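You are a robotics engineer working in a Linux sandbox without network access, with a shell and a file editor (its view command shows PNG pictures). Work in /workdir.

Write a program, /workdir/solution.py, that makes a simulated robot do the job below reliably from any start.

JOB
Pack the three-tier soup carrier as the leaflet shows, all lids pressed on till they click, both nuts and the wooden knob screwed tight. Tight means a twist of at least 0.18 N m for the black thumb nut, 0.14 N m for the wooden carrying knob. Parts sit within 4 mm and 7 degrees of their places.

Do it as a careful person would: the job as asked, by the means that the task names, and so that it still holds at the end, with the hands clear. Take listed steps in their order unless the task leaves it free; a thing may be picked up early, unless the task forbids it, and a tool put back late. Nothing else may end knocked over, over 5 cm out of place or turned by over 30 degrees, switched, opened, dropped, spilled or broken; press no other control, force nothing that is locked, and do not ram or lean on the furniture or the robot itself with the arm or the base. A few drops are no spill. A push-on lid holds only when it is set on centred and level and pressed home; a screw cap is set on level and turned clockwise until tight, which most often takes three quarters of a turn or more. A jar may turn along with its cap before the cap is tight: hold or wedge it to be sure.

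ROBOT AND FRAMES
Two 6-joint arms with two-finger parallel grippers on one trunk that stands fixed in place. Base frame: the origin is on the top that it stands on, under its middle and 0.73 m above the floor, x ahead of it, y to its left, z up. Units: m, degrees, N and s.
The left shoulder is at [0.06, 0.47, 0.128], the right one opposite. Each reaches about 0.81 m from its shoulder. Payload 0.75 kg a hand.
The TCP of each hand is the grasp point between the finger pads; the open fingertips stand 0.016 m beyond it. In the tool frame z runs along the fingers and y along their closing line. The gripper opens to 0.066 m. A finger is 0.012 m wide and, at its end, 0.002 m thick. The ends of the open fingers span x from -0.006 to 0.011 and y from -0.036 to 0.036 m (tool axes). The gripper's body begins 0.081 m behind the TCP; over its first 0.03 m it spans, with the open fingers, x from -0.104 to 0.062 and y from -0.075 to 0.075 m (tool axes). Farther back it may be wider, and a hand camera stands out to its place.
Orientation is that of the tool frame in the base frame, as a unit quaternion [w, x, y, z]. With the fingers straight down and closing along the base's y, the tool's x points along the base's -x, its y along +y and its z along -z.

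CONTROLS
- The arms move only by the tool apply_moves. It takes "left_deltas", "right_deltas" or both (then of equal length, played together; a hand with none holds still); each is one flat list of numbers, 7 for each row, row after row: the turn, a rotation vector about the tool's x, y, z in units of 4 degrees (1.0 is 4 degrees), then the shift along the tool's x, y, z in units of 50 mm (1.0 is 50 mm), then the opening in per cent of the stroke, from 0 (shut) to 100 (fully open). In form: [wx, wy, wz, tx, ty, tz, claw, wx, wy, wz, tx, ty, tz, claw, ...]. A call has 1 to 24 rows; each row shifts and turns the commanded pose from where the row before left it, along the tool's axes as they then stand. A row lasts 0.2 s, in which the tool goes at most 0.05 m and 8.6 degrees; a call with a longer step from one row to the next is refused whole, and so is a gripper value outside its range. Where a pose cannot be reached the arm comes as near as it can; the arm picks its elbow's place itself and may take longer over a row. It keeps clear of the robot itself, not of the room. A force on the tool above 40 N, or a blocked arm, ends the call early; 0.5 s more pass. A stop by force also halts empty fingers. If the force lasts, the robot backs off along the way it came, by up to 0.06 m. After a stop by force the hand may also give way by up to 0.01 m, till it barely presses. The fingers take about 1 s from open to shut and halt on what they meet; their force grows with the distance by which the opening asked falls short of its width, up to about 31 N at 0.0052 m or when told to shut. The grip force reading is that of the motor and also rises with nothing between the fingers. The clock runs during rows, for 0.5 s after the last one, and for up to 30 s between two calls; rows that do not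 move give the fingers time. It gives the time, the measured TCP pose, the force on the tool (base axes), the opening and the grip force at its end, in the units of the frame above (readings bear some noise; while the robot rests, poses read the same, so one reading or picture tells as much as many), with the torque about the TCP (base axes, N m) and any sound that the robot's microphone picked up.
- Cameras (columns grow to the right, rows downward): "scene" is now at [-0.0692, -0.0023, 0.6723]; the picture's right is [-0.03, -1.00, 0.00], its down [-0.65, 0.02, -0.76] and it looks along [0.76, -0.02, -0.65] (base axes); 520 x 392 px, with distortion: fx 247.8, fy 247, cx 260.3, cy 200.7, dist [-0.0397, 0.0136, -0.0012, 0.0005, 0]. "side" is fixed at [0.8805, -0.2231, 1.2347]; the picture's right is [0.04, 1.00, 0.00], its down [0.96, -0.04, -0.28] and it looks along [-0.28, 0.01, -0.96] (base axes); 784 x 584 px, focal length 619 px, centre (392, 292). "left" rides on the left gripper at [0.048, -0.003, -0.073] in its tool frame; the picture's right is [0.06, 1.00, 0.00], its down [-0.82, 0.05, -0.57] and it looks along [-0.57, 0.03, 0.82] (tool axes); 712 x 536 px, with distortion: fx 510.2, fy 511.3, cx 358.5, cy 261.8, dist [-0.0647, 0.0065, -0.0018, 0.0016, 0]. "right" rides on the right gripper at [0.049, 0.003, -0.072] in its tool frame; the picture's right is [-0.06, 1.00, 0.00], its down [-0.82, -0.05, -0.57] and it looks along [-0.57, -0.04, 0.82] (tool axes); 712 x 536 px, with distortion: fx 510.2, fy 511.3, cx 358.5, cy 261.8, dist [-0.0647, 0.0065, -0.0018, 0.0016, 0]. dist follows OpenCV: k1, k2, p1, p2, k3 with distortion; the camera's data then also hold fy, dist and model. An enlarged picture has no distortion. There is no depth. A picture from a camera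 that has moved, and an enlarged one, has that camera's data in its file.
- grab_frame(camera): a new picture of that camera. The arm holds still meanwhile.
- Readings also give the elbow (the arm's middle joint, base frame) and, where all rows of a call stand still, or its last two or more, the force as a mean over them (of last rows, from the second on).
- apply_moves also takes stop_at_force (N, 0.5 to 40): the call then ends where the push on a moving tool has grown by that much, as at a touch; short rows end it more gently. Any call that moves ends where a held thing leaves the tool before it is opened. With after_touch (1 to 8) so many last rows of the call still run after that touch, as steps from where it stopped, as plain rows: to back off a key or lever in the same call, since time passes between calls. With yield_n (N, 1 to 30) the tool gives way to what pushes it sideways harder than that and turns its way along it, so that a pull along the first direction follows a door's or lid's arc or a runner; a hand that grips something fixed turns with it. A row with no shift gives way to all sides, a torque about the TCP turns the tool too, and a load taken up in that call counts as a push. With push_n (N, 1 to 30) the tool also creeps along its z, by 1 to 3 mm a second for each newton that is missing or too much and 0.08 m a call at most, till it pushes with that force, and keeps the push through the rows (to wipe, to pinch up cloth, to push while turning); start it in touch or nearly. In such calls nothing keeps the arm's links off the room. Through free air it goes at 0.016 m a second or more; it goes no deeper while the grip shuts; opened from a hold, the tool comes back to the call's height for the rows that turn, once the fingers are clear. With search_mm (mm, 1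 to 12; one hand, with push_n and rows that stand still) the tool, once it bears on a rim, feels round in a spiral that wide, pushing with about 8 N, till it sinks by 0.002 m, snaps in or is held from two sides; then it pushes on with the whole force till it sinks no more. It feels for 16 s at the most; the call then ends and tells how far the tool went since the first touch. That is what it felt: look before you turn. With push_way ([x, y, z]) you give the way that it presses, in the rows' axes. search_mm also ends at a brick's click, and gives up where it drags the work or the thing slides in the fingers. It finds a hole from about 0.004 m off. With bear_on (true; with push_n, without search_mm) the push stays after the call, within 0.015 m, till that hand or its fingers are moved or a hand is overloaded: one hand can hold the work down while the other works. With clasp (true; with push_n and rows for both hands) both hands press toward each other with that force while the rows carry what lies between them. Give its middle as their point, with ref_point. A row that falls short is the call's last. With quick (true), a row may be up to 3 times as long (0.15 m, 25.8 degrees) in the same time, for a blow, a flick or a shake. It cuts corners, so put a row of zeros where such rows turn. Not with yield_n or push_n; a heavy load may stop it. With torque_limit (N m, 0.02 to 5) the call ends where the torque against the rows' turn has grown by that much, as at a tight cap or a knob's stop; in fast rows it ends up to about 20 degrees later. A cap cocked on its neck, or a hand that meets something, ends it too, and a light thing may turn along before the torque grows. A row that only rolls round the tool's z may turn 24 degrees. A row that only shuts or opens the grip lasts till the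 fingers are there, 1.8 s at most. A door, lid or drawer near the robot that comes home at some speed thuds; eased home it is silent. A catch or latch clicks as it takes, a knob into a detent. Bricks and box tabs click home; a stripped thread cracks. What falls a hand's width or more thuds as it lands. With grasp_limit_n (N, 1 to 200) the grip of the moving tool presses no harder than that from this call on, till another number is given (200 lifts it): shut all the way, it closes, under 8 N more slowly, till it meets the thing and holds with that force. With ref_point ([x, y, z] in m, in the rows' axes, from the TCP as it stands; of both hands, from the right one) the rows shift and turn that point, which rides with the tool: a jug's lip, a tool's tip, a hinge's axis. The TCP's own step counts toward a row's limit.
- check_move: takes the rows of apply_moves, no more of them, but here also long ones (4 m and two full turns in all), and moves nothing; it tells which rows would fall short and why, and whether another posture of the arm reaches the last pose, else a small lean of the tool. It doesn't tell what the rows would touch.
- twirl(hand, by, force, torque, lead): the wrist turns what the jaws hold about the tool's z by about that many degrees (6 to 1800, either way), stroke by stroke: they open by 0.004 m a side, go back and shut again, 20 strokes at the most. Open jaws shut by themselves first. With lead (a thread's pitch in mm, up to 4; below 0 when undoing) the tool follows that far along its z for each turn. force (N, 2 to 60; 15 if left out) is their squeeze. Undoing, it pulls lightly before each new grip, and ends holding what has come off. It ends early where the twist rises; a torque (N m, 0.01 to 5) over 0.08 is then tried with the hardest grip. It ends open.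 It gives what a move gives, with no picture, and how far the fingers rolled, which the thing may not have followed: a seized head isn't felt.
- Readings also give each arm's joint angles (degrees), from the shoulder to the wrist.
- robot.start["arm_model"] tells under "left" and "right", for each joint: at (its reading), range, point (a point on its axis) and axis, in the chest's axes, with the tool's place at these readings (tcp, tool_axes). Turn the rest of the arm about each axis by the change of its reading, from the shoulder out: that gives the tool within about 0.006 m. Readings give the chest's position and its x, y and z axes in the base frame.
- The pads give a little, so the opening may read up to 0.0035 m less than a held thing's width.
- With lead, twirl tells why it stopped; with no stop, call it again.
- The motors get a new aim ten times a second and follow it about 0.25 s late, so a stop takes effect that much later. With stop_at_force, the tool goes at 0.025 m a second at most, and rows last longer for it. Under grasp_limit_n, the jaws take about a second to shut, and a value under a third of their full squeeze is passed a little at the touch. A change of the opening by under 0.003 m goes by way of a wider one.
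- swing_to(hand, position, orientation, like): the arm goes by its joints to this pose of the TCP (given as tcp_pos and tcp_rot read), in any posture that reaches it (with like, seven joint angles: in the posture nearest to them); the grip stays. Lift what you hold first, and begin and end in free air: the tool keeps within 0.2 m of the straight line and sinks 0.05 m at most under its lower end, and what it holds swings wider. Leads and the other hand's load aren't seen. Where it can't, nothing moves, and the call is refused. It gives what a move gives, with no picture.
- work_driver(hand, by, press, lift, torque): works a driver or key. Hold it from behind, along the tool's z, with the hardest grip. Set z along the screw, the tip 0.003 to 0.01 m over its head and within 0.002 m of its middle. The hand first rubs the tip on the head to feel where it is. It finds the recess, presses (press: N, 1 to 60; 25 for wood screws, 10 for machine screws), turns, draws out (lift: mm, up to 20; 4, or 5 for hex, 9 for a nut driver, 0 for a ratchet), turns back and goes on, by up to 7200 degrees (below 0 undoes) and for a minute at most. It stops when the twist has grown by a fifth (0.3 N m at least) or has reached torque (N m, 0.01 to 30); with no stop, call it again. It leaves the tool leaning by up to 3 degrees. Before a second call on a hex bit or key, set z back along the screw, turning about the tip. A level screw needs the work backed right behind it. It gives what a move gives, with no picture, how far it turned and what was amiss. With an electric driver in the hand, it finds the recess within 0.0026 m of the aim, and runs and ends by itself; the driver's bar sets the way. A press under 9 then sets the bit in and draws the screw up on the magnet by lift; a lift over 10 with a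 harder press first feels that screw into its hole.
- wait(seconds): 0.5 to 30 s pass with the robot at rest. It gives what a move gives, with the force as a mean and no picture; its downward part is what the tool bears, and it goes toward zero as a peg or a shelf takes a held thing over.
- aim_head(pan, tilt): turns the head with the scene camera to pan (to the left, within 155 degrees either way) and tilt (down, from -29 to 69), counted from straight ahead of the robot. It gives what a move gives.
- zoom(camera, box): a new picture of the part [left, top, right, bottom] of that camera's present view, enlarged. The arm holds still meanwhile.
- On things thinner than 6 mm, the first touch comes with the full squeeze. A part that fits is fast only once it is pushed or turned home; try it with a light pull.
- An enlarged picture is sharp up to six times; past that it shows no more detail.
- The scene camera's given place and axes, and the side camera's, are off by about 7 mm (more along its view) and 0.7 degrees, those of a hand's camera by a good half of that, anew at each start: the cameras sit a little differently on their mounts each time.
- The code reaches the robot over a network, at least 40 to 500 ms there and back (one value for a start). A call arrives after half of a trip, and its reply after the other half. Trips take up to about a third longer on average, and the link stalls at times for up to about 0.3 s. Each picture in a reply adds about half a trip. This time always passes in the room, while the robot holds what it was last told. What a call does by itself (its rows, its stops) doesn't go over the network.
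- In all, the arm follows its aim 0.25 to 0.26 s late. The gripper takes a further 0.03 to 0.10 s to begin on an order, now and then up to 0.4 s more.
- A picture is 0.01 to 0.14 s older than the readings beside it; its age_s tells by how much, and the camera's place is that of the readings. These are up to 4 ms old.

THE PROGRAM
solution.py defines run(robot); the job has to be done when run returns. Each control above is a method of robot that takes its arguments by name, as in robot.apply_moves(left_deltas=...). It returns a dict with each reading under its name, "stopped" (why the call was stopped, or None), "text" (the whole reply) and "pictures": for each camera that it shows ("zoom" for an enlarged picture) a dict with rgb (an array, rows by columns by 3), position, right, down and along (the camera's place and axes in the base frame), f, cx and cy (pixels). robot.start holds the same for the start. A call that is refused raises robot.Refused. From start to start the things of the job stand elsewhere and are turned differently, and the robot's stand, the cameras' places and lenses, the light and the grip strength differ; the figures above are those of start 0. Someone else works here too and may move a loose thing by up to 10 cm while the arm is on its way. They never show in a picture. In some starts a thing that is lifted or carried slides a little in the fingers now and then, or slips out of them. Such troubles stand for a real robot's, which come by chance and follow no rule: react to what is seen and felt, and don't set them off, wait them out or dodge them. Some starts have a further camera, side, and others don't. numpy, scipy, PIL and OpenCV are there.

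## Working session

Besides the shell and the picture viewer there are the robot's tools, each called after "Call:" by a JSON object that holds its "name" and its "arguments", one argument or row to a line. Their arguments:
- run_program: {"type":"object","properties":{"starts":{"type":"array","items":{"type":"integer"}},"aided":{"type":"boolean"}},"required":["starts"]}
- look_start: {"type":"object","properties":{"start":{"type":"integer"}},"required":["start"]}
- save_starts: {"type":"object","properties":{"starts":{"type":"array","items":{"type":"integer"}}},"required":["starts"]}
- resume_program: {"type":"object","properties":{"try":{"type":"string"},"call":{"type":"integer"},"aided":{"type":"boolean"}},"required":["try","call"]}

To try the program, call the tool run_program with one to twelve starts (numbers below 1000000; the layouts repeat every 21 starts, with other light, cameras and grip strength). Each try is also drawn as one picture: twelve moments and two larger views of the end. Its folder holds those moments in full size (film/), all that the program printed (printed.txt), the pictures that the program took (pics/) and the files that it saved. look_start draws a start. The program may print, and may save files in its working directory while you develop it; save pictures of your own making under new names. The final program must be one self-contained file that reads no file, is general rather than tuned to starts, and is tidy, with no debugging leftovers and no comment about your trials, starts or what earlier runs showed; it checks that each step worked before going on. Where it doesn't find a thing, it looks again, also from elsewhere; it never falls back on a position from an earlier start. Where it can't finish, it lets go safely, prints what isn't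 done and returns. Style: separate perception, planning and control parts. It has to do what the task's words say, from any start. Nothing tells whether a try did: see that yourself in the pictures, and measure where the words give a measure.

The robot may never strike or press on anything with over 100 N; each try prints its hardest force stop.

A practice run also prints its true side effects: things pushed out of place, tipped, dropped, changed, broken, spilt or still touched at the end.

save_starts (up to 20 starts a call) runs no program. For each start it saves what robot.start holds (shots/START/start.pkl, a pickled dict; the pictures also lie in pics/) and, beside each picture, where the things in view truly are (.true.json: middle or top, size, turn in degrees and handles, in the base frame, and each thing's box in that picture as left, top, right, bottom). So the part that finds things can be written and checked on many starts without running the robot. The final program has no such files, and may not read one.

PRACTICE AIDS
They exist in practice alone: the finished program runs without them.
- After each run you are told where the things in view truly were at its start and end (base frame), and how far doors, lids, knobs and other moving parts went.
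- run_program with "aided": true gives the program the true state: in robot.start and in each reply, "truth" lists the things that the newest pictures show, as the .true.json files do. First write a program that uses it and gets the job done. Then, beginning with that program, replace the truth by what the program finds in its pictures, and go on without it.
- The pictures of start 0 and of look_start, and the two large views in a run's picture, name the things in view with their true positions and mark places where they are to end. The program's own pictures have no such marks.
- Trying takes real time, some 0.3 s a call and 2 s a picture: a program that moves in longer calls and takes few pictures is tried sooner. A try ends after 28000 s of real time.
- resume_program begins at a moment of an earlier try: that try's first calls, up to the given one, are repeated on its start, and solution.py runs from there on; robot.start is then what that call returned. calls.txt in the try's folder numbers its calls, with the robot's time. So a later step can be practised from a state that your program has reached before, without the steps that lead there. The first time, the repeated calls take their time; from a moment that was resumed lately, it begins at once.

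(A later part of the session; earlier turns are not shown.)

```bash
cd /workdir && cat src/h_grips.py
```

```text
from g_paths import *

# =============================================================================
# Planning: grips, and how to bring a thing to its place
# =============================================================================

PAD = np.array([2, 0, 8]) * MM
SPREAD_TO_TAKE, SPREAD_TO_LEAVE = 12 * MM, 5 * MM
FREE = 12 * MM
MOVE_COST, DROP_COST = 2.0, 0.2 / MM
PITCHES = (-20, -10, 0, 10, 20, 30, 38, 45, 50, 54, 57, 60)

# tool: the tool's pose in the thing's frame. width: what is between the pads.
# slouch: the tilt with which the thing is let fall flat, where the hand would else meet the table.
Grip = collections.namedtuple("Grip", "tool width cost slouch")
# One end of a move: the tool's pose there, and the height from which it comes straight down.
End = collections.namedtuple("End", "cost tool rise")
NO_END = End(np.inf, None, 0.0)


def grips_at(spot, yaws, width, pitches=PITCHES, cost=0.0):
    """Grips, leaning by the pitches toward the yaws, whose fingertips come down to a spot (millimetres, degrees)."""
    grips = []
    for yaw, pitch in itertools.product(yaws, pitches):
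        axes = rot_z(yaw * DEG) @ rot_y(np.pi - pitch * DEG)
        tips = (FINGER_CORNERS[:4] - PAD) @ axes[2]
        tool = make_pose(np.multiply(spot, MM) - axes @ PAD - UP * tips.min(), axes)
        grips.append(Grip(tool, width * MM, cost + ((pitch - 10) / 60) ** 2, (pitch - 50) * DEG * (60 < pitch < 90)))
    return grips


WALL_GRIPS = [grip for bearing in range(45, 136, 15) for grip in grips_at(
    rot_z(bearing * DEG) @ [58.7, 0, 33.5], (bearing - 90, bearing + 90), 2.5, (0, 15, 30, 40, 50), ((bearing - 90) / 70) ** 2)]
GRIPS = {
    BLUE_TIN: WALL_GRIPS, GREEN_TIN: WALL_GRIPS, RED_TIN: WALL_GRIPS,
    ROLL: grips_at((0, 0, 7), [0], 38.8, (-15, 15, *PITCHES, 70, 80)),
    POT: grips_at((0, 0, 13), [0], 42, (*PITCHES, 65, 72)),
    POT_LID: grips_at((0, 0, 3), [0], 48.8, (*PITCHES, 67, 74, 81)),
    PHIAL: grips_at((0, 0, 26), [0], 19.2) + grips_at((0, 0, 13), [0], 18, (38, 45, 52, 58, 90, 110, 125, 135), 0.1),
    STEEL_LID: grips_at((0, 0, 10), [0], 27.6),
    NUT: grips_at((-2, 0, 3), [0], 28.2, (0, 5, 10)) + grips_at((0, 0, 3), [0], 28.2, (*PITCHES[4:], 67, 74, 81, 88)),
    KNOB: grips_at((-2, 0, 13), [0], 37.6, (0, 5, 10)) + grips_at((0, 0, 13), [0], 37.6, (*PITCHES[4:], 65)),
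    YOKE: [grip for x in (0, 22, -22) for grip in grips_at((x, 0, -2 if x else 0), (0, 180), 24)],
    SPOON: grips_at((0, 0, 130), (0, 180), 4.4) + grips_at((0, 0, 88), (0, 180), 3, (60, 70))
    + grips_at((0, 0, 117), (90, 270), 32, cost=1.0)}


def likenesses(kind, pose, slouch=0.0):
    """The poses in which a thing looks as it does in this one, each tipped by slouch."""
    if kind.period:
        turns = np.arange(0, 2 * np.pi - 0.01, kind.period)
    else:
        turns = np.arange(0, 360, 15) * DEG + np.arctan2(pose[2, 1], pose[2, 0]) * (tilt_of(pose) > 10 * DEG)
    lift = UP * kind.foot * np.sin(slouch)
    return [pose @ make_pose(lift, rot_z(turn) @ rot_y(slouch)) for turn in turns]


def nearest_likeness(kind, pose, near):
    turn = yaw_of(inverse(pose) @ near)
    return pose @ make_pose(axes=rot_z(turn - wrap(turn, kind.period) if kind.period else turn))


def awkwardness(q):
    """The cost of a posture: high near the joints' limits, and with the wrist wound up."""
    if q is None:
        return np.inf
    slack = np.minimum(q - JOINT_LOW, JOINT_HIGH - q)
    return 2.5 * np.exp(-slack / (8 * DEG)).sum() + 0.15 * q[3] ** 2 + 0.04 * q[5] ** 2


def tightness(fingers, ground, palm):
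    """The cost of the hand's clearances."""
    if fingers < 0.2 * MM or ground < 0.7 * MM or palm < 2 * MM:
        return np.inf
    return 3 * (np.exp(-fingers / (2.5 * MM)) + np.exp(-ground / MM) + np.exp(-palm / (5 * MM)))


def free_rise(room, kind, pose):
    """How far a thing has to be lifted to be clear of all others."""
    skin = apply(pose, kind.skin[::2])
    rises = np.arange(0.02, 0.2, 0.006)
    return next((rise for rise in rises if room.tree.query(skin + rise * UP, distance_upper_bound=FREE)[0].min() > 0.8 * FREE), rises[-1])


def come_down(room, tool, opening, least_rise, worst):
    """The end at a tool pose, unless it costs more than worst."""
    cost, step = 0.0, least_rise / np.ceil(least_rise / 0.02)
    for rise in np.arange(0, least_rise + 0.12, step):
        raised = shifted(tool, rise * UP)
        q = room.arm.joints(raised)
        if q is None:
            return End(cost + 0.5, tool, rise - step) if rise > least_rise + MM else NO_END
        fingers, ground, palm = room.around_hand(raised, opening)
        palm = min(palm, room.around_links(q))
        cost = max(cost, awkwardness(q) + tightness(fingers, ground, palm))
        if cost >= worst:
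            return NO_END
        if rise > least_rise - MM and min(fingers, ground, palm) > FREE:
            break
    return End(cost, tool, rise)


def best_end(room, poses, grip, spread, least_rise):
    """The best way for the room's arm to have a thing at one of the poses, with that grip."""
    best = NO_END
    options = [(awkwardness(room.arm.joints(pose @ grip.tool)), pose @ grip.tool) for pose in poses]
    for least, tool in sorted(options, key=rank):
        if least < best.cost:
            best = min(best, come_down(room, tool, grip.width + spread, least_rise, best.cost), key=rank)
    return best


class Stop:
    """A pose at which a thing is taken or left, with the best end there for each arm and grip."""

    def __init__(self, rooms, kind, pose, spread=SPREAD_TO_TAKE, rest=False):
        self.pose = pose
        poses, rise = likenesses(kind, pose), free_rise(rooms[0], kind, pose)
        self.ends = [best_end(room, likenesses(kind, pose, grip.slouch) if rest and grip.slouch else poses, grip, spread, rise)
                     for room in rooms for grip in GRIPS[kind]]
        self.costs = np.array([end.cost for end in self.ends]) + [grip.cost / 2 for _ in rooms for grip in GRIPS[kind]]
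        self.leans = np.array([np.pi - tilt_of(grip.tool) for _ in rooms for grip in GRIPS[kind]])

    def to(self, other):
        """The cost of one move from here to another stop."""
        return np.min(self.costs + other.costs) + MOVE_COST

    def by_a_rest_to(self, other):
        """About what it costs at the least to get to another stop with a change of grip on the way."""
        return self.costs.min() + other.costs.min() + 2.5 * MOVE_COST


def rooms_without(world, thing, further=()):
    return [Room(world, arm, thing, False, further) for arm in world.arms.values()]


def first_stop(world, thing):
    return Stop(rooms_without(world, thing), thing.kind, thing.pose)


def last_stop(rooms, seat):
    """The stop at which a part is let go at its seat, no higher above it than need be."""
    best = (np.inf, None)
    for drop in seat.drops:
        if best[0] > 2 + DROP_COST * drop:
            stop = Stop(rooms, seat.kind, shifted(seat.pose, drop * UP), SPREAD_TO_LEAVE)
            if seat.kind in (NUT, KNOB):
                stop.costs += np.where(stop.leans < 11 * DEG, (stop.leans / (7 * DEG)) ** 2, np.inf)
            best = min((stop.costs.min() + DROP_COST * drop, stop), best, key=rank)
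    return best[1]


def resting_places(world, thing, room):
    """A few level poses with free space around them: near one arm, near the other, and between them."""
    kind = thing.kind
    if kind is SPOON:
        return [holder.pose for holder in world.of(HOLDER)]
    spots = grid([0.2, -0.5], [0.64, 0.5], 0.015)
    space = cKDTree(room.points[room.points[:, 2] < 0.2, :2]).query(spots)[0] - kind.radius
    gaps = world.off_board(spots)
    level = (gaps < -max(kind.foot, 0.4 * kind.radius) - 0.004) | (gaps > kind.radius + 0.008)
    spots, space, gaps = (values[level & (space > 0.01)] for values in (spots, space, gaps))
    spans = np.array([norm(spots - arm.chain.shoulder[:2]) for arm in world.arms.values()]).T
    costs = 4 * np.exp(-space / 0.02) + 2 * norm(spots - thing.middle[:2]) + 30 * np.maximum(0.36 - spans.min(1), 0)
    reaches = [pair[::way] for pair in ((0.52, 2), (0.57, 0.72), (0.62, 0.72), (0.59, 0.62), (0.66, 0.7)) for way in (1, -1)]
    chosen = {np.argmin(costs + 60 * np.maximum(spans - reach, 0).sum(1)) for reach in reaches if len(spots)}
    stances = [rot_z(turn) for turn in np.arange(0, kind.period or 1, 60 * DEG)]
    if kind is PHIAL and tilt_of(thing.pose) > 45 * DEG:
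        stances += [rot_z(turn * DEG) @ rot_x(np.pi / 2) for turn in (-35, 35)]
    return [make_pose([*spots[i], BOARD_TOP * (gaps[i] < 0) - (kind.surface @ axes[2]).min()], axes) for i in chosen for axes in stances]


# One move of a thing, with the cost of all that bring it to its goal, and whether it is the last of them.
Move = collections.namedtuple("Move", "cost thing arm grip take goal last")


def plan_move(world, thing, finish, reserved=()):
    """The first of the moves that bring a thing to its last stop; with reserved points, one to a rest clear of them."""
    start = first_stop(world, thing)
    rooms = rooms_without(world, thing, reserved)
    left = {} if reserved else {finish: 0.0}
    if reserved or thing.kind is not SPOON and start.to(finish) > start.by_a_rest_to(finish):
        rests = [Stop(rooms, thing.kind, pose, rest=True) for pose in resting_places(world, thing, rooms[0])]
        left.update({rest: min(rest.to(finish), 100 if reserved else np.inf, *(rest.to(other) + other.to(finish) for other in rests))
                     for rest in rests})
    cost, stop = min(((start.to(stop) + left[stop], stop) for stop in left), key=rank, default=(np.inf, None))
    if cost == np.inf:
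        raise Unable(f"no hand can {'take' if start.costs.min() == np.inf else 'place'} the {thing.name}")
    way = np.argmin(start.costs + stop.costs)
    room, grip = list(itertools.product(rooms, GRIPS[thing.kind]))[way]
    return Move(cost, thing, room.arm, grip, start.ends[way], stop.pose, stop is finish)


def plan_end(world, arm, thing, poses, grip, spread):
    """The best end at one of the poses, as things stand now."""
    room = Room(world, arm, thing)
    end = best_end(room, poses, grip, spread, free_rise(room, thing.kind, poses[0]))
    if end is NO_END:
        raise Unable(f"there is no room or reach for the hand at the {thing.name}")
    return end


def plan_rest(world, arm, thing, grip):
    """The best end at which a held thing can be put down."""
    room = Room(world, arm, thing)
    ends = [best_end(room, likenesses(thing.kind, pose, grip.slouch), grip, SPREAD_TO_LEAVE, free_rise(room, thing.kind, pose))
            for pose in resting_places(world, thing, room)]
    if (end := min([NO_END, *ends], key=rank)) is NO_END:
        raise Unable(f"there is nowhere to put the {thing.name}")
    return end


def viewpoints(world, arm, middle, radius, tool):
    """Yields clear tool poses, turned about as the given one, from which the hand's camera shows a ball."""
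    room = Room(world, arm)
    sight = rot_y(-23 * DEG) @ UP
    pitch = np.arcsin(-tool[2, 0])
    for stretch, most in itertools.product((1, 1.3, 1.7, 2.2), np.array([15, 30, 45]) * DEG):
        axes = tool[:3, :3] @ rot_y(max(pitch - most, 0))
        pose = make_pose(middle - axes @ (CAMERA_IN_TOOL + sight * stretch * (0.12 + radius)), axes)
        q = arm.joints(pose)
        if awkwardness(q) < 2.5 and room.clearance(q, FULL_OPENING, None) > TRAVEL_MARGIN:
            yield pose


# -----------------------------------------------------------------------------
# The places in the carrier
# -----------------------------------------------------------------------------

class Place:
    """A pose that is fixed to a thing, with the play that a part has there (millimetres)."""

    def __init__(self, base, position, play):
        self.base, self.relative, self.play = base, make_pose(np.multiply(position, MM)), play * MM

    @property
    def pose(self):
        return self.base.pose @ self.relative


class Seat(Place):
    """Where a part belongs. On its way down, it meets an edge at each gate, the last of them depth above the seat."""

    def __init__(self, kind, base, position, depth, play, gates=(), drops=(0,)):
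        super().__init__(base, position, play)
        self.kind, self.drops, self.part = kind, np.multiply(drops, MM), None
        self.gates = [*gates, Place(base, np.add(position, UP * depth), play)]

    @property
    def filled(self):
        if not self.part or not self.part.found or self.part.parent is not self.base:
            return False
        miss = difference(self.part.pose, nearest_likeness(self.kind, self.pose, self.part.pose))
        return norm(miss[:2]) < 2.8 * MM and abs(miss[2]) < 2 * MM and norm(miss[3:]) < min(6 * DEG, 2.5 * MM / self.kind.radius)


def leaflet_seats(frame):
    """Yields the seats in the leaflet's order; each must have its part before the next is drawn."""
    rods = [Place(frame, (0, 0, 150), 4.5), Place(frame, (0, 0, 133), 2.2)]
    yield (blue := Seat(BLUE_TIN, frame, (0, 0, 8), 0, 2.2, rods))
    for x, y in itertools.product((24, -24), repeat=2):
        yield Seat(ROLL, blue.part, (x, y, 4), 20, 2.5, drops=(11, 16, 22, 30))
    yield (green := Seat(GREEN_TIN, blue.part, (0, 0, 46), 4.2, 1.2, rods))
    pots = [Seat(POT, green.part, (x, 0, 4), 6.1, 1.5) for x in (28, -28)]
    yield from pots
    for pot in pots:
        yield Seat(POT_LID, pot.part, (0, 0, 17), 12, 1.2)
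    for y in (39, -39):
        yield Seat(PHIAL, green.part, (0, y, 4), 12, 1.8)
    yield (red := Seat(RED_TIN, green.part, (0, 0, 46), 4.2, 1.2, rods))
    yield Seat(STEEL_LID, red.part, (0, 0, 46), 4.2, 1.4)
    yield (yoke := Seat(YOKE, frame, (0, 0, 170), 17, 1.3))
    for x in (ROD_X, -ROD_X):
        yield Seat(NUT, frame, (x, 0, 174.2), 13, 1.2)
    yield Seat(SPOON, frame, (0, SOCKET_Y, 8), 34, 1.3, drops=(4, 12, 20))
    yield Seat(KNOB, yoke.part, (0, 0, 4.2), 13, 1.2)


# -----------------------------------------------------------------------------
# Where the frame is to stand while it is packed
# -----------------------------------------------------------------------------

ROD_RISE = 0.045
SMALL_KINDS = (POT_LID, POT, ROLL, KNOB, PHIAL, NUT)
ROD_GRIPS = [grips_at((x, 0, 143), np.arange(-75, 76, 15) + 180 * (x > 0), 10.4, (35, 45, 55)) for x in (ROD_X, -ROD_X)]


def stations(world):
    """Poses for the frame between the boards, as near an arm as the larger things allow, the most promising first."""
    larger = np.vstack([apply(thing.pose, thing.kind.skin) for thing in world.known()
                        if thing.kind not in (FRAME, BOARD, *SMALL_KINDS)])
    spots = grid([0.3, -0.2], [0.62, 0.2], 0.003)
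    spots = spots[np.minimum(cKDTree(larger[:, :2]).query(spots)[0] - 0.004, world.off_board(spots)) > FRAME.radius + 0.005]
    options = []
    for arm, turn in itertools.product(world.arms.values() if len(spots) else (), np.array([0, 30, -30, 55, -55]) * DEG):
        spot = spots[norm(spots - arm.chain.shoulder[:2]).argmin()]
        way, yaw = spot - arm.chain.shoulder[:2], yaw_of(world.of(FRAME)[0].pose) + turn
        askew = abs(np.cos(yaw - np.arctan2(way[1], way[0])))
        options.append((norm(way) - 0.03 * way[1] + 0.02 * abs(turn) + 0.03 * askew, make_pose([*spot, 0], rot_z(yaw))))
    return [pose for _, pose in sorted(options, key=rank)]


def loose(world, kind):
    """The things of a kind that are not in the carrier, the nearest to an arm first."""
    things = [thing for thing in world.of(kind) if thing.found and not thing.seated]
    return sorted(things, key=lambda thing: min(norm(thing.middle - arm.chain.shoulder) for arm in world.arms.values()))


class Rehearsal:
    """Packs the carrier in thought, with the frame at a station.

    early: the things that are easier to take before the frame is moved. late: those best taken right after that.
    reserved: points of the packed carrier and of the frame's way.
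    """

    def __init__(self, world, station):
        self.station, self.troubles, self.finishes, self.early, self.late = station, [], {}, [], []
        disc = np.vstack([ring(radius, 8, 60) for radius in np.linspace(20, FRAME.radius / MM, 4)])
        self.way = np.vstack([middle + disc for middle in np.linspace(world.of(FRAME)[0].pose[:3, 3], station[:3, 3], 8)])
        moved = copy.deepcopy(world)
        moved.of(FRAME)[0].relative = station
        packed = copy.deepcopy(moved)
        for seat in leaflet_seats(packed.of(FRAME)[0]):
            seat.part = part = [*loose(packed, seat.kind), *(thing for thing in packed.of(seat.kind) if not thing.found)][0]
            self.finishes[seat.kind] = finish = last_stop(rooms_without(packed, part), seat)
            self.troubles.append(finish.costs.min() + DROP_COST * (finish.pose[2, 3] - seat.pose[2, 3] - seat.drops[0]))
            if part.found:
                start = first_stop(packed, part)
                self.troubles.append(start.to(finish) - MOVE_COST if seat.kind is SPOON else start.costs.min())
                number = packed.things.index(part)
                for moment, things in ((moved, self.late), (world, self.early)):
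                    if seat.kind in SMALL_KINDS and self.troubles[-1] > 2.5:
                        cost = first_stop(moment, moment.things[number]).costs.min() + 0.7
                        things += [world.things[number]] * bool(cost < self.troubles[-1])
                        self.troubles[-1] = min(cost, self.troubles[-1])
            part.relative, part.parent, part.seated = seat.pose, None, True
        self.reserved = [self.way, *(apply(thing.pose, thing.kind.skin) for thing in packed.of(FRAME, GREEN_TIN, RED_TIN))]
        self.cost = norm(np.minimum(self.troubles, 50))

    def in_the_way(self, thing):
        return cKDTree(self.way[:, :2]).query(apply(thing.pose, thing.kind.surface)[:, :2])[0].min() < 0.007


def plan_station(world):
    """The rehearsal at the first station from which packing is easy, or else at the best."""
    rehearsals = []
    for station in stations(world):
        rehearsals.append(Rehearsal(world, station))
        best = min(rehearsals, key=lambda rehearsal: rehearsal.cost)
        if max(best.troubles) < 3 + 0.7 * len(rehearsals):
            break
    if not rehearsals:
        raise Unable("there is no room for the frame")
    return best


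def plan_carry(world, frame, station):
    """For each arm, a grip on a rod that serves from where the frame is to the station."""
    def best(room, grips):
        return min(((sum(best_end(room, [pose], grip, 0.02, ROD_RISE).cost for pose in (frame.pose, station)) + grip.cost, grip)
                    for grip in grips), key=rank)

    rooms = rooms_without(world, frame)
    pairs = [[best(*choice) for choice in zip(rooms, ROD_GRIPS[::way])] for way in (1, -1)]
    cost, pair = min(((sum(map(rank, pair)), pair) for pair in pairs), key=rank)
    if cost == np.inf:
        raise Unable("the hands cannot take the frame")
    return {room.arm: grip for room, (_, grip) in zip(rooms, pair)}


def carrying_legs(grips, start, station):
    """The legs along which hands with these grips lift the frame, carry it and set it down."""
    stops = [start, shifted(start, 0.014 * UP), shifted(station, 0.014 * UP), shifted(station, -MM * UP)]
    legs = [{hand: follow(hand.arm, [changed(a, difference(b, a) * share) @ grip.tool for share in np.linspace(0, 1, 12)])
             for hand, grip in grips.items()} for a, b in zip(stops, stops[1:])]
    if any(path is None for paths in legs for path in paths.values()):
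        raise Unable("the frame's way is out of reach")
    return legs
```

```bash
cd /workdir && cat src/i_control.py src/j_looking.py
```

```text
from h_grips import *

# =============================================================================
# Control: the calls to the robot, and the soft joints
# =============================================================================

JOINT_SIGNS = {"left": np.array([-1, 1, 1, -1, 1, -1]), "right": np.ones(6)}
GIVE = np.array([0.2, 0.134, 0.102, 0.7, 0.9, 1.5]) * DEG
FRICTION = np.array([0.13, 0.18, 0.1, 0.15, 0.17, 0.19]) * DEG
LOADED_FRICTION = np.array([0, 0.074, 0.066, 0, 0, 0]) * DEG
JOINT_LEVERS = np.array([0.55, 0.55, 0.35, 0.2, 0.2, 0.08])
ROW_SHIFT, ROW_TURN, MOST_ROWS = 0.033, 6 * DEG, 24


def read_joints(reading, side, chain):
    """The joint angles that best agree with the rounded readings of joints, tool and elbow."""
    q = np.delete(reading[f"{side}_joint angles"], 2) * DEG * JOINT_SIGNS[side]
    read = make_pose(reading[f"{side}_tcp_pos"], Rotation.from_quat(np.roll(reading[f"{side}_tcp_rot"], -1)).as_matrix())
    tool, points, axes = chain.links(q)
    elbow = np.c_[np.cross(axes[:2], points[2] - points[0]).T, np.zeros((3, 4))]
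    weights = np.repeat([10, 0.7, 10], 3)
    slopes = np.vstack([chain.jacobian(q), elbow]) * weights[:, None]
    misses = np.r_[difference(read, tool), reading[f"{side}_elbow"] - points[2]] * weights
    return q + np.linalg.solve(slopes.T @ slopes + np.eye(6), slopes.T @ misses)


class Hand:
    """One arm with its gripper: what it was last told, and what it holds."""

    def __init__(self, side, arm):
        self.side, self.arm, self.held, self.grip = side, arm, None, None
        self.aim, self.aim_known, self.opening = arm.q, False, FULL_OPENING

    @property
    def load(self):
        return self.held and (self.held.kind, self.held.relative)

    def lead(self, q, ways=0, push=(0, 0, 0)):
        """The aim that brings the joints, moving these ways, to q, with the tool pushing with that force."""
        torques = self.arm.chain.weight_torques(q, self.arm.load) - push @ self.arm.chain.jacobian(q)[:3]
        return q + ways * (FRICTION + LOADED_FRICTION * np.abs(torques)) - GIVE * torques

    def leads(self, postures):
        """The aims that take the joints through the postures and leave them at ease in the last."""
        steps = np.diff([self.arm.q, *postures], axis=0)
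        ways = np.sign(steps) * (np.abs(steps) * JOINT_LEVERS > 0.03 * np.max(np.abs(steps) * JOINT_LEVERS, 1)[:, None])
        aims = [self.lead(q, way) for q, way in zip(postures, ways)]
        return [*aims, aims[-1], self.lead(postures[-1])]

    def rows(self, aims):
        tools = [self.arm.chain.tool(aim) for aim in (self.aim, *aims)]
        steps = [inverse(before) @ after for before, after in zip(tools, tools[1:])]
        claw = min(100 * self.opening / FULL_OPENING, 100)
        return np.ravel([[*rotation_vector(step[:3, :3]) / (4 * DEG), *step[:3, 3] / 0.05, claw] for step in steps]).round(7).tolist()

    def efforts(self, path):
        """How many rows each step of a joint path takes at full speed."""
        tools = [self.arm.chain.tool(q) for q in path]
        changes = np.array([difference(*pair) for pair in zip(tools[1:], tools)])
        turns = np.maximum(norm(changes[:, 3:]), np.abs(np.diff(path, axis=0)).max(1) / 1.5)
        return np.maximum(norm(changes[:, :3]) / ROW_SHIFT, turns / ROW_TURN) + 1e-6


def paced(paths, speed):
    """Yields pieces of the hands' joint paths, row by row, that each start and end gently and fit in one call."""
    marks = np.r_[0, np.cumsum(np.max([hand.efforts(path) for hand, path in paths.items()], 0))] / speed
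    pieces = int(np.ceil(marks[-1] / 18))
    for count in itertools.count(2):
        steps = np.minimum(np.minimum(np.arange(count), np.arange(count)[::-1]) * 0.28 + 0.16, 1)
        if steps.sum() >= marks[-1] / pieces:
            break
    for piece in range(pieces):
        at = (piece + np.cumsum(steps) / steps.sum()) * marks[-1] / pieces
        yield {hand: list(np.transpose([np.interp(at, marks, joint) for joint in path.T])) for hand, path in paths.items()}


class Driver:
    """Makes the calls to the robot, and keeps the world's arms up to date with its readings."""

    def __init__(self, robot):
        self.robot, self.reading, self.clicks = robot, robot.start, 0
        arms, cameras = {}, {"scene": Camera("scene", None)}
        for side in SIDES:
            chain = Chain(np.add(self.reading["chest position"], self.reading["arm_model"][side]["point"][1]))
            arms[side] = ArmModel(chain, read_joints(self.reading, side, chain))
            mount = inverse(arms[side].pose) @ read_camera_pose(robot.grab_frame(camera=side)["pictures"][side])
            cameras[side] = Camera(side, mount, arms[side])
        self.world = World(arms, cameras)
        self.hands = {arm: Hand(side, arm) for side, arm in arms.items()}

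    def call(self, name, **arguments):
        try:
            reply = getattr(self.robot, name)(**arguments)
        except self.robot.Refused as refusal:
            raise Unable(f"the robot refused: {refusal}") from None
        self.clicks += any("heard" in line and ("snap" in line or "click" in line) for line in reply["text"].splitlines())
        if "clock" in reply:
            self.reading = reply
            for side, arm in self.world.arms.items():
                self.world.filter.move(arm, read_joints(reply, side, arm.chain), reply[f"{side}_opening"])
        return reply

    def play(self, aims, **options):
        """Sends each hand's aims as rows; returns why the call was stopped, or None."""
        stopped = self.call("apply_moves", **{f"{hand.side}_deltas": hand.rows(aims[hand]) for hand in aims}, **options)["stopped"]
        for hand in aims:
            hand.aim, hand.aim_known = (hand.arm.q, False) if stopped else (aims[hand][-1], hand.aim_known)
        return stopped

    def play_through(self, aims, **options):
        if stopped := self.play(aims, **options):
            raise Unable(stopped)

    def swing(self, hand, aim):
        """Gives the joints a new aim nearby. They keep to it more closely than to that of rows."""
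        tool = hand.arm.chain.tool(aim)
        reply = self.call("swing_to", hand=hand.side, position=tool[:3, 3].tolist(),
                          orientation=np.roll(Rotation.from_matrix(tool[:3, :3]).as_quat(), 1).tolist(),
                          like=list(self.reading[f"{hand.side}_joint angles"]))
        hand.aim, hand.aim_known = (hand.arm.q, False) if reply["stopped"] else (aim, True)

    def fix_aim(self, hand):
        """Tells the arm to stay where it is, which makes its commanded pose known."""
        self.swing(hand, hand.lead(hand.arm.q))

    def follow(self, legs, speed=1.0):
        """Moves through legs, each of which holds a joint path for the same hands."""
        batches = []
        for piece in (piece for paths in legs for piece in paced(paths, speed)):
            if batches and all(len(batches[-1][hand]) + len(piece[hand]) + 2 <= MOST_ROWS for hand in piece):
                batches[-1] = {hand: batches[-1][hand] + piece[hand] for hand in piece}
            else:
                batches.append(piece)
        for batch in batches:
            self.play_through({hand: hand.leads(postures) for hand, postures in batch.items()})

    def slide(self, hand, tool, speed=0.5):
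        """Takes the tool straight to a pose."""
        path = line(hand.arm, tool)
        if path is None:
            raise Unable("the way is out of reach")
        self.follow([{hand: path}], speed)

    def lift(self, hand, height):
        """Takes the tool straight up to a height, or as near to it as the arm reaches."""
        if not hand.aim_known:
            self.fix_aim(hand)
        for rise in np.arange(height - hand.arm.pose[2, 3], 2 * MM, -4 * MM):
            if (path := line(hand.arm, shifted(hand.arm.pose, rise * UP))) is not None:
                return self.follow([{hand: path}], 0.4)

    def travel(self, hand, tool):
        """Takes the tool to a pose, clear of everything."""
        if not hand.aim_known:
            self.fix_aim(hand)
        q = hand.arm.joints(tool)
        if q is None:
            raise Unable("the place is out of reach")
        if np.abs(q - hand.arm.q).max() < DEG:
            return
        paths = route(Room(self.world, hand.arm), hand.arm.q, q, max(hand.opening, hand.arm.opening), hand.load)
        self.follow([{hand: path} for path in paths], 0.6 if hand.held and hand.held.kind.mass > 0.1 else 1.0)

    def settle(self, hand, tool, points, across, upward=1.4 * MM, attempts=14):
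        """Nudges the joints until some points, given in the tool frame, are about where that pose has them."""
        arm, goal = hand.arm, hand.arm.joints(tool)
        if goal is None:
            raise Unable("the place is out of reach")
        extra = np.zeros((3, 6))
        for attempt in range(attempts):
            misses = (apply(arm.pose, points) - apply(tool, points)) / [across, across, upward]
            if max(norm(misses[:, :2]).max(), np.abs(misses[:, 2]).max()) < 1 + 0.06 * attempt:
                break
            ways = (np.sign(goal - arm.q) * (np.abs(goal - arm.q) * JOINT_LEVERS > 0.3 * MM)).astype(int)
            self.swing(hand, hand.lead(goal, 0.95 * ways) + extra[ways, range(6)])
            extra[ways, range(6)] += np.clip(0.25 * (goal - arm.q), -0.1 * DEG, 0.1 * DEG) * np.abs(ways)

    def sink(self, hand, depth):
        """Lowers or raises the tool by the shoulder alone, which leaves the other joints stuck where they are."""
        self.swing(hand, hand.lead(hand.arm.lowered(hand.arm.q, depth), np.sign(depth) * SHOULDER))

    def relax(self, hands):
        self.play_through({hand: [hand.lead(hand.arm.q)] * 2 for hand in hands})

    def push(self, hand, force):
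        """Presses straight down with that force."""
        self.swing(hand, hand.lead(hand.arm.q, SHOULDER, -UP * force))

    def roll(self, hand, angle, pace, **options):
        """Turns the wrist about the tool's z, by pace a row at the most; returns why it was stopped, or None."""
        count = int(abs(angle) / pace) + 1
        return self.play({hand: [hand.aim + WRIST_ROLL * angle * (row + 1) / count for row in range(count)]}, **options)

    def set_fingers(self, hands, opening, squeeze=200):
        for hand in hands:
            hand.opening = opening
        self.play_through({hand: [hand.aim] * 2 for hand in hands}, grasp_limit_n=squeeze)
from i_control import *

# =============================================================================
# Control: looking
# =============================================================================

HEAD_TILT = 48
# The middles and half widths of the parts of the table of which the head takes enlarged pictures.
TILES = (((0.57, 0.33), 0.25), ((0.57, 0), 0.23), ((0.57, -0.33), 0.25), ((0.31, 0.3), 0.26), ((0.31, -0.3), 0.26))
# Where the right hand goes for the survey and where it looks from there; the left one mirrors it.
LOOKOUTS = (((0.32, -0.42), (0.43, -0.46)), ((0.445, -0.436), (0.62, -0.42)), ((0.5, -0.35), (0.42, -0.15)),
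            ((0.43, -0.28), (0.62, -0.18)), ((0.45, -0.2), (0.5, -0.4)), ((0.33, -0.17), (0.6, 0.0)),
            ((0.32, -0.21), (0.4, -0.05)), ((0.29, -0.34), (0.33, -0.28)))
LOOKOUT_HEIGHT = 0.26


def lookout(place, target):
    """The tool pose over a place from which the hand's camera looks at a spot of the table."""
    way = np.subtract(target, place)
    pitch = np.arctan2(norm(way) + 0.048, LOOKOUT_HEIGHT + 0.073) - CAMERA_PITCH
    return make_pose([*place, LOOKOUT_HEIGHT], rot_z(np.arctan2(way[1], way[0])) @ rot_y(np.pi - pitch))


def own_lookout(hand, place, target):
    """The right hand's lookout, or its mirror image for the left."""
    return lookout(*np.multiply([place, target], [1, -np.sign(hand.arm.chain.shoulder[1])]))


def lookouts_on(hand, spot):
    """Yields lookouts on a spot of the table from the hand's side, the steepest first."""
    shoulder = hand.arm.chain.shoulder[:2]
    for back, turn in itertools.product((0.1, 0.18, 0.26), (0, 0.3, -0.3)):
        reach = np.clip(norm(spot - shoulder) - back, 0.25, 0.52)
        yield lookout(shoulder + rot_z(turn)[:2, :2] @ unit(spot - shoulder) * reach, spot)


class Looker:
    """Takes pictures, from wherever they are needed, and hands them to the world."""

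    def __init__(self, driver):
        self.driver, self.world, self.busy, self.strays = driver, driver.world, set(), set()
        driver.call("aim_head", pan=0, tilt=HEAD_TILT)
        self.frames = {camera: self.picture(camera) for camera in self.world.cameras.values()}
        self.head = self.world.cameras["scene"]
        self.head.relative = self.frames[self.head].pose

    def picture(self, camera, box=None):
        reply = self.driver.call("zoom", camera=camera.name, box=box) if box else self.driver.call("grab_frame", camera=camera.name)
        picture, arm = reply["pictures"]["zoom" if box else camera.name], camera.parent
        if arm and (q := arm.chain.joints(read_camera_pose(picture) @ inverse(camera.read_mount))) is not None:
            self.world.filter.move(arm, q, arm.opening)
        return View(picture, camera, {side: (arm.q, arm.opening) for side, arm in self.world.arms.items()})

    def preview(self, camera):
        """An old picture of the camera, set to where the camera is now."""
        view = self.frames[camera]
        view.postures = {}
        self.world.enter(view)
        return view

    def close_up(self, camera, middle, half_width):
        view = self.preview(camera)
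        half = view.size / 2 * np.clip(half_width * view.f / view.depth(middle) / view.centre[0], 1 / 6, 1)
        centre = np.clip(view.project(middle), half, view.size - half)
        return self.picture(camera, np.r_[centre - half, centre + half].astype(int).tolist() if half[0] < 0.4 * view.size[0] else None)

    def look(self, thing, hand, all_eyes=False):
        """Looks at a thing and those around it, with the hand's camera or all; tells whether it is as believed."""
        own = self.world.cameras[hand.side]
        confirmed, absent = set(), set()
        for camera in [own, *(other for other in self.frames if other is not own)]:
            wanted = all_eyes or thing not in confirmed
            if camera is own or wanted and self.world.shown_share(self.preview(camera), thing) > 0.1:
                view = self.picture(own) if camera is own else self.close_up(camera, thing.middle, 0.13)
                self.world.enter(view)
                near = [other for other in self.world.known() if other.kind not in (BOARD, LEAFLET) and (
                    other is thing or norm(other.middle - thing.middle) < 0.2 and self.world.shown_share(view, other) > 0.06)]
                fits = self.world.observe(view, near)
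                confirmed |= {other for other in near if fits[other].good}
                absent |= {other for other in near if fits[other].absent and not other.parent}
        self.strays = (self.strays | absent) - confirmed
        return thing in confirmed

    def park(self, hand):
        self.driver.travel(hand, own_lookout(hand, (0.35, -0.41), (0.43, -0.1)))
        self.busy.discard(hand)

    def use(self, hand):
        """Gets the other hand out of this one's way."""
        for other in self.busy - {hand}:
            self.park(other)
        self.busy.add(hand)

    def go_to_any(self, hand, poses):
        """Takes the tool to the first of the poses that it can get to; tells whether there was one."""
        for pose in poses:
            with contextlib.suppress(Unable):
                self.driver.travel(hand, pose)
                return True
        return False

    def tour(self):
        """Pictures of the whole table by the hands' cameras."""
        views = []
        for hand in (hand for hand in self.driver.hands.values() if not hand.held):
            self.use(hand)
            views += [self.picture(self.world.cameras[hand.side]) for pair in LOOKOUTS
                      if self.go_to_any(hand, [own_lookout(hand, *pair)])]
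            self.park(hand)
        return views

    def tiles(self):
        return [self.close_up(self.head, np.array([*middle, 0.02]), half_width) for middle, half_width in TILES]

    def find_again(self, thing):
        """Seeks a thing that is not where it was believed to be: near there at first, and then everywhere."""
        middle = thing.middle * [1, 1, 0]
        thing.relative, thing.parent, thing.seated = None, None, False
        self.strays.discard(thing)
        views, spots = [], middle[:2] + grid([-1.5] * 2, [1.5] * 2, 1) * SEARCH_CELL
        for hand in sorted(self.driver.hands.values(), key=lambda hand: norm(hand.arm.chain.shoulder - middle)):
            self.use(hand)
            if self.go_to_any(hand, lookouts_on(hand, middle[:2])):
                views += [self.picture(self.world.cameras[hand.side]), self.close_up(self.head, middle, 0.2)]
                self.world.complete(views, spots)
                if thing.found:
                    return
        self.world.complete(views + self.tour() + self.tiles())
        if not thing.found:
            raise Unable(f"the {thing.name} is nowhere to be seen")

    def survey(self):
        """Looks over the whole table with all cameras, and finds the things on it."""
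        for hand in self.driver.hands.values():
            self.driver.fix_aim(hand)
            self.driver.slide(hand, shifted(hand.arm.pose, UP * max(LOOKOUT_HEIGHT - hand.arm.pose[2, 3], 0.005)))
            self.park(hand)
        overview, views = self.picture(self.head), self.tiles()
        spots = grid([0.3, -0.5, -MM], [0.7, 0.5, MM], 0.01)
        self.head.table_colour = table_colour([overview, *views], spots)
        self.world.sketch(overview, views)
        views += self.tour()
        for camera in (self.world.cameras[side] for side in SIDES):
            camera.table_colour = table_colour([view for view in views if view.camera is camera], spots)
        with self.world.looking_back():
            self.world.calibrate(views)
            self.world.review(views)
        self.world.complete(views)
```

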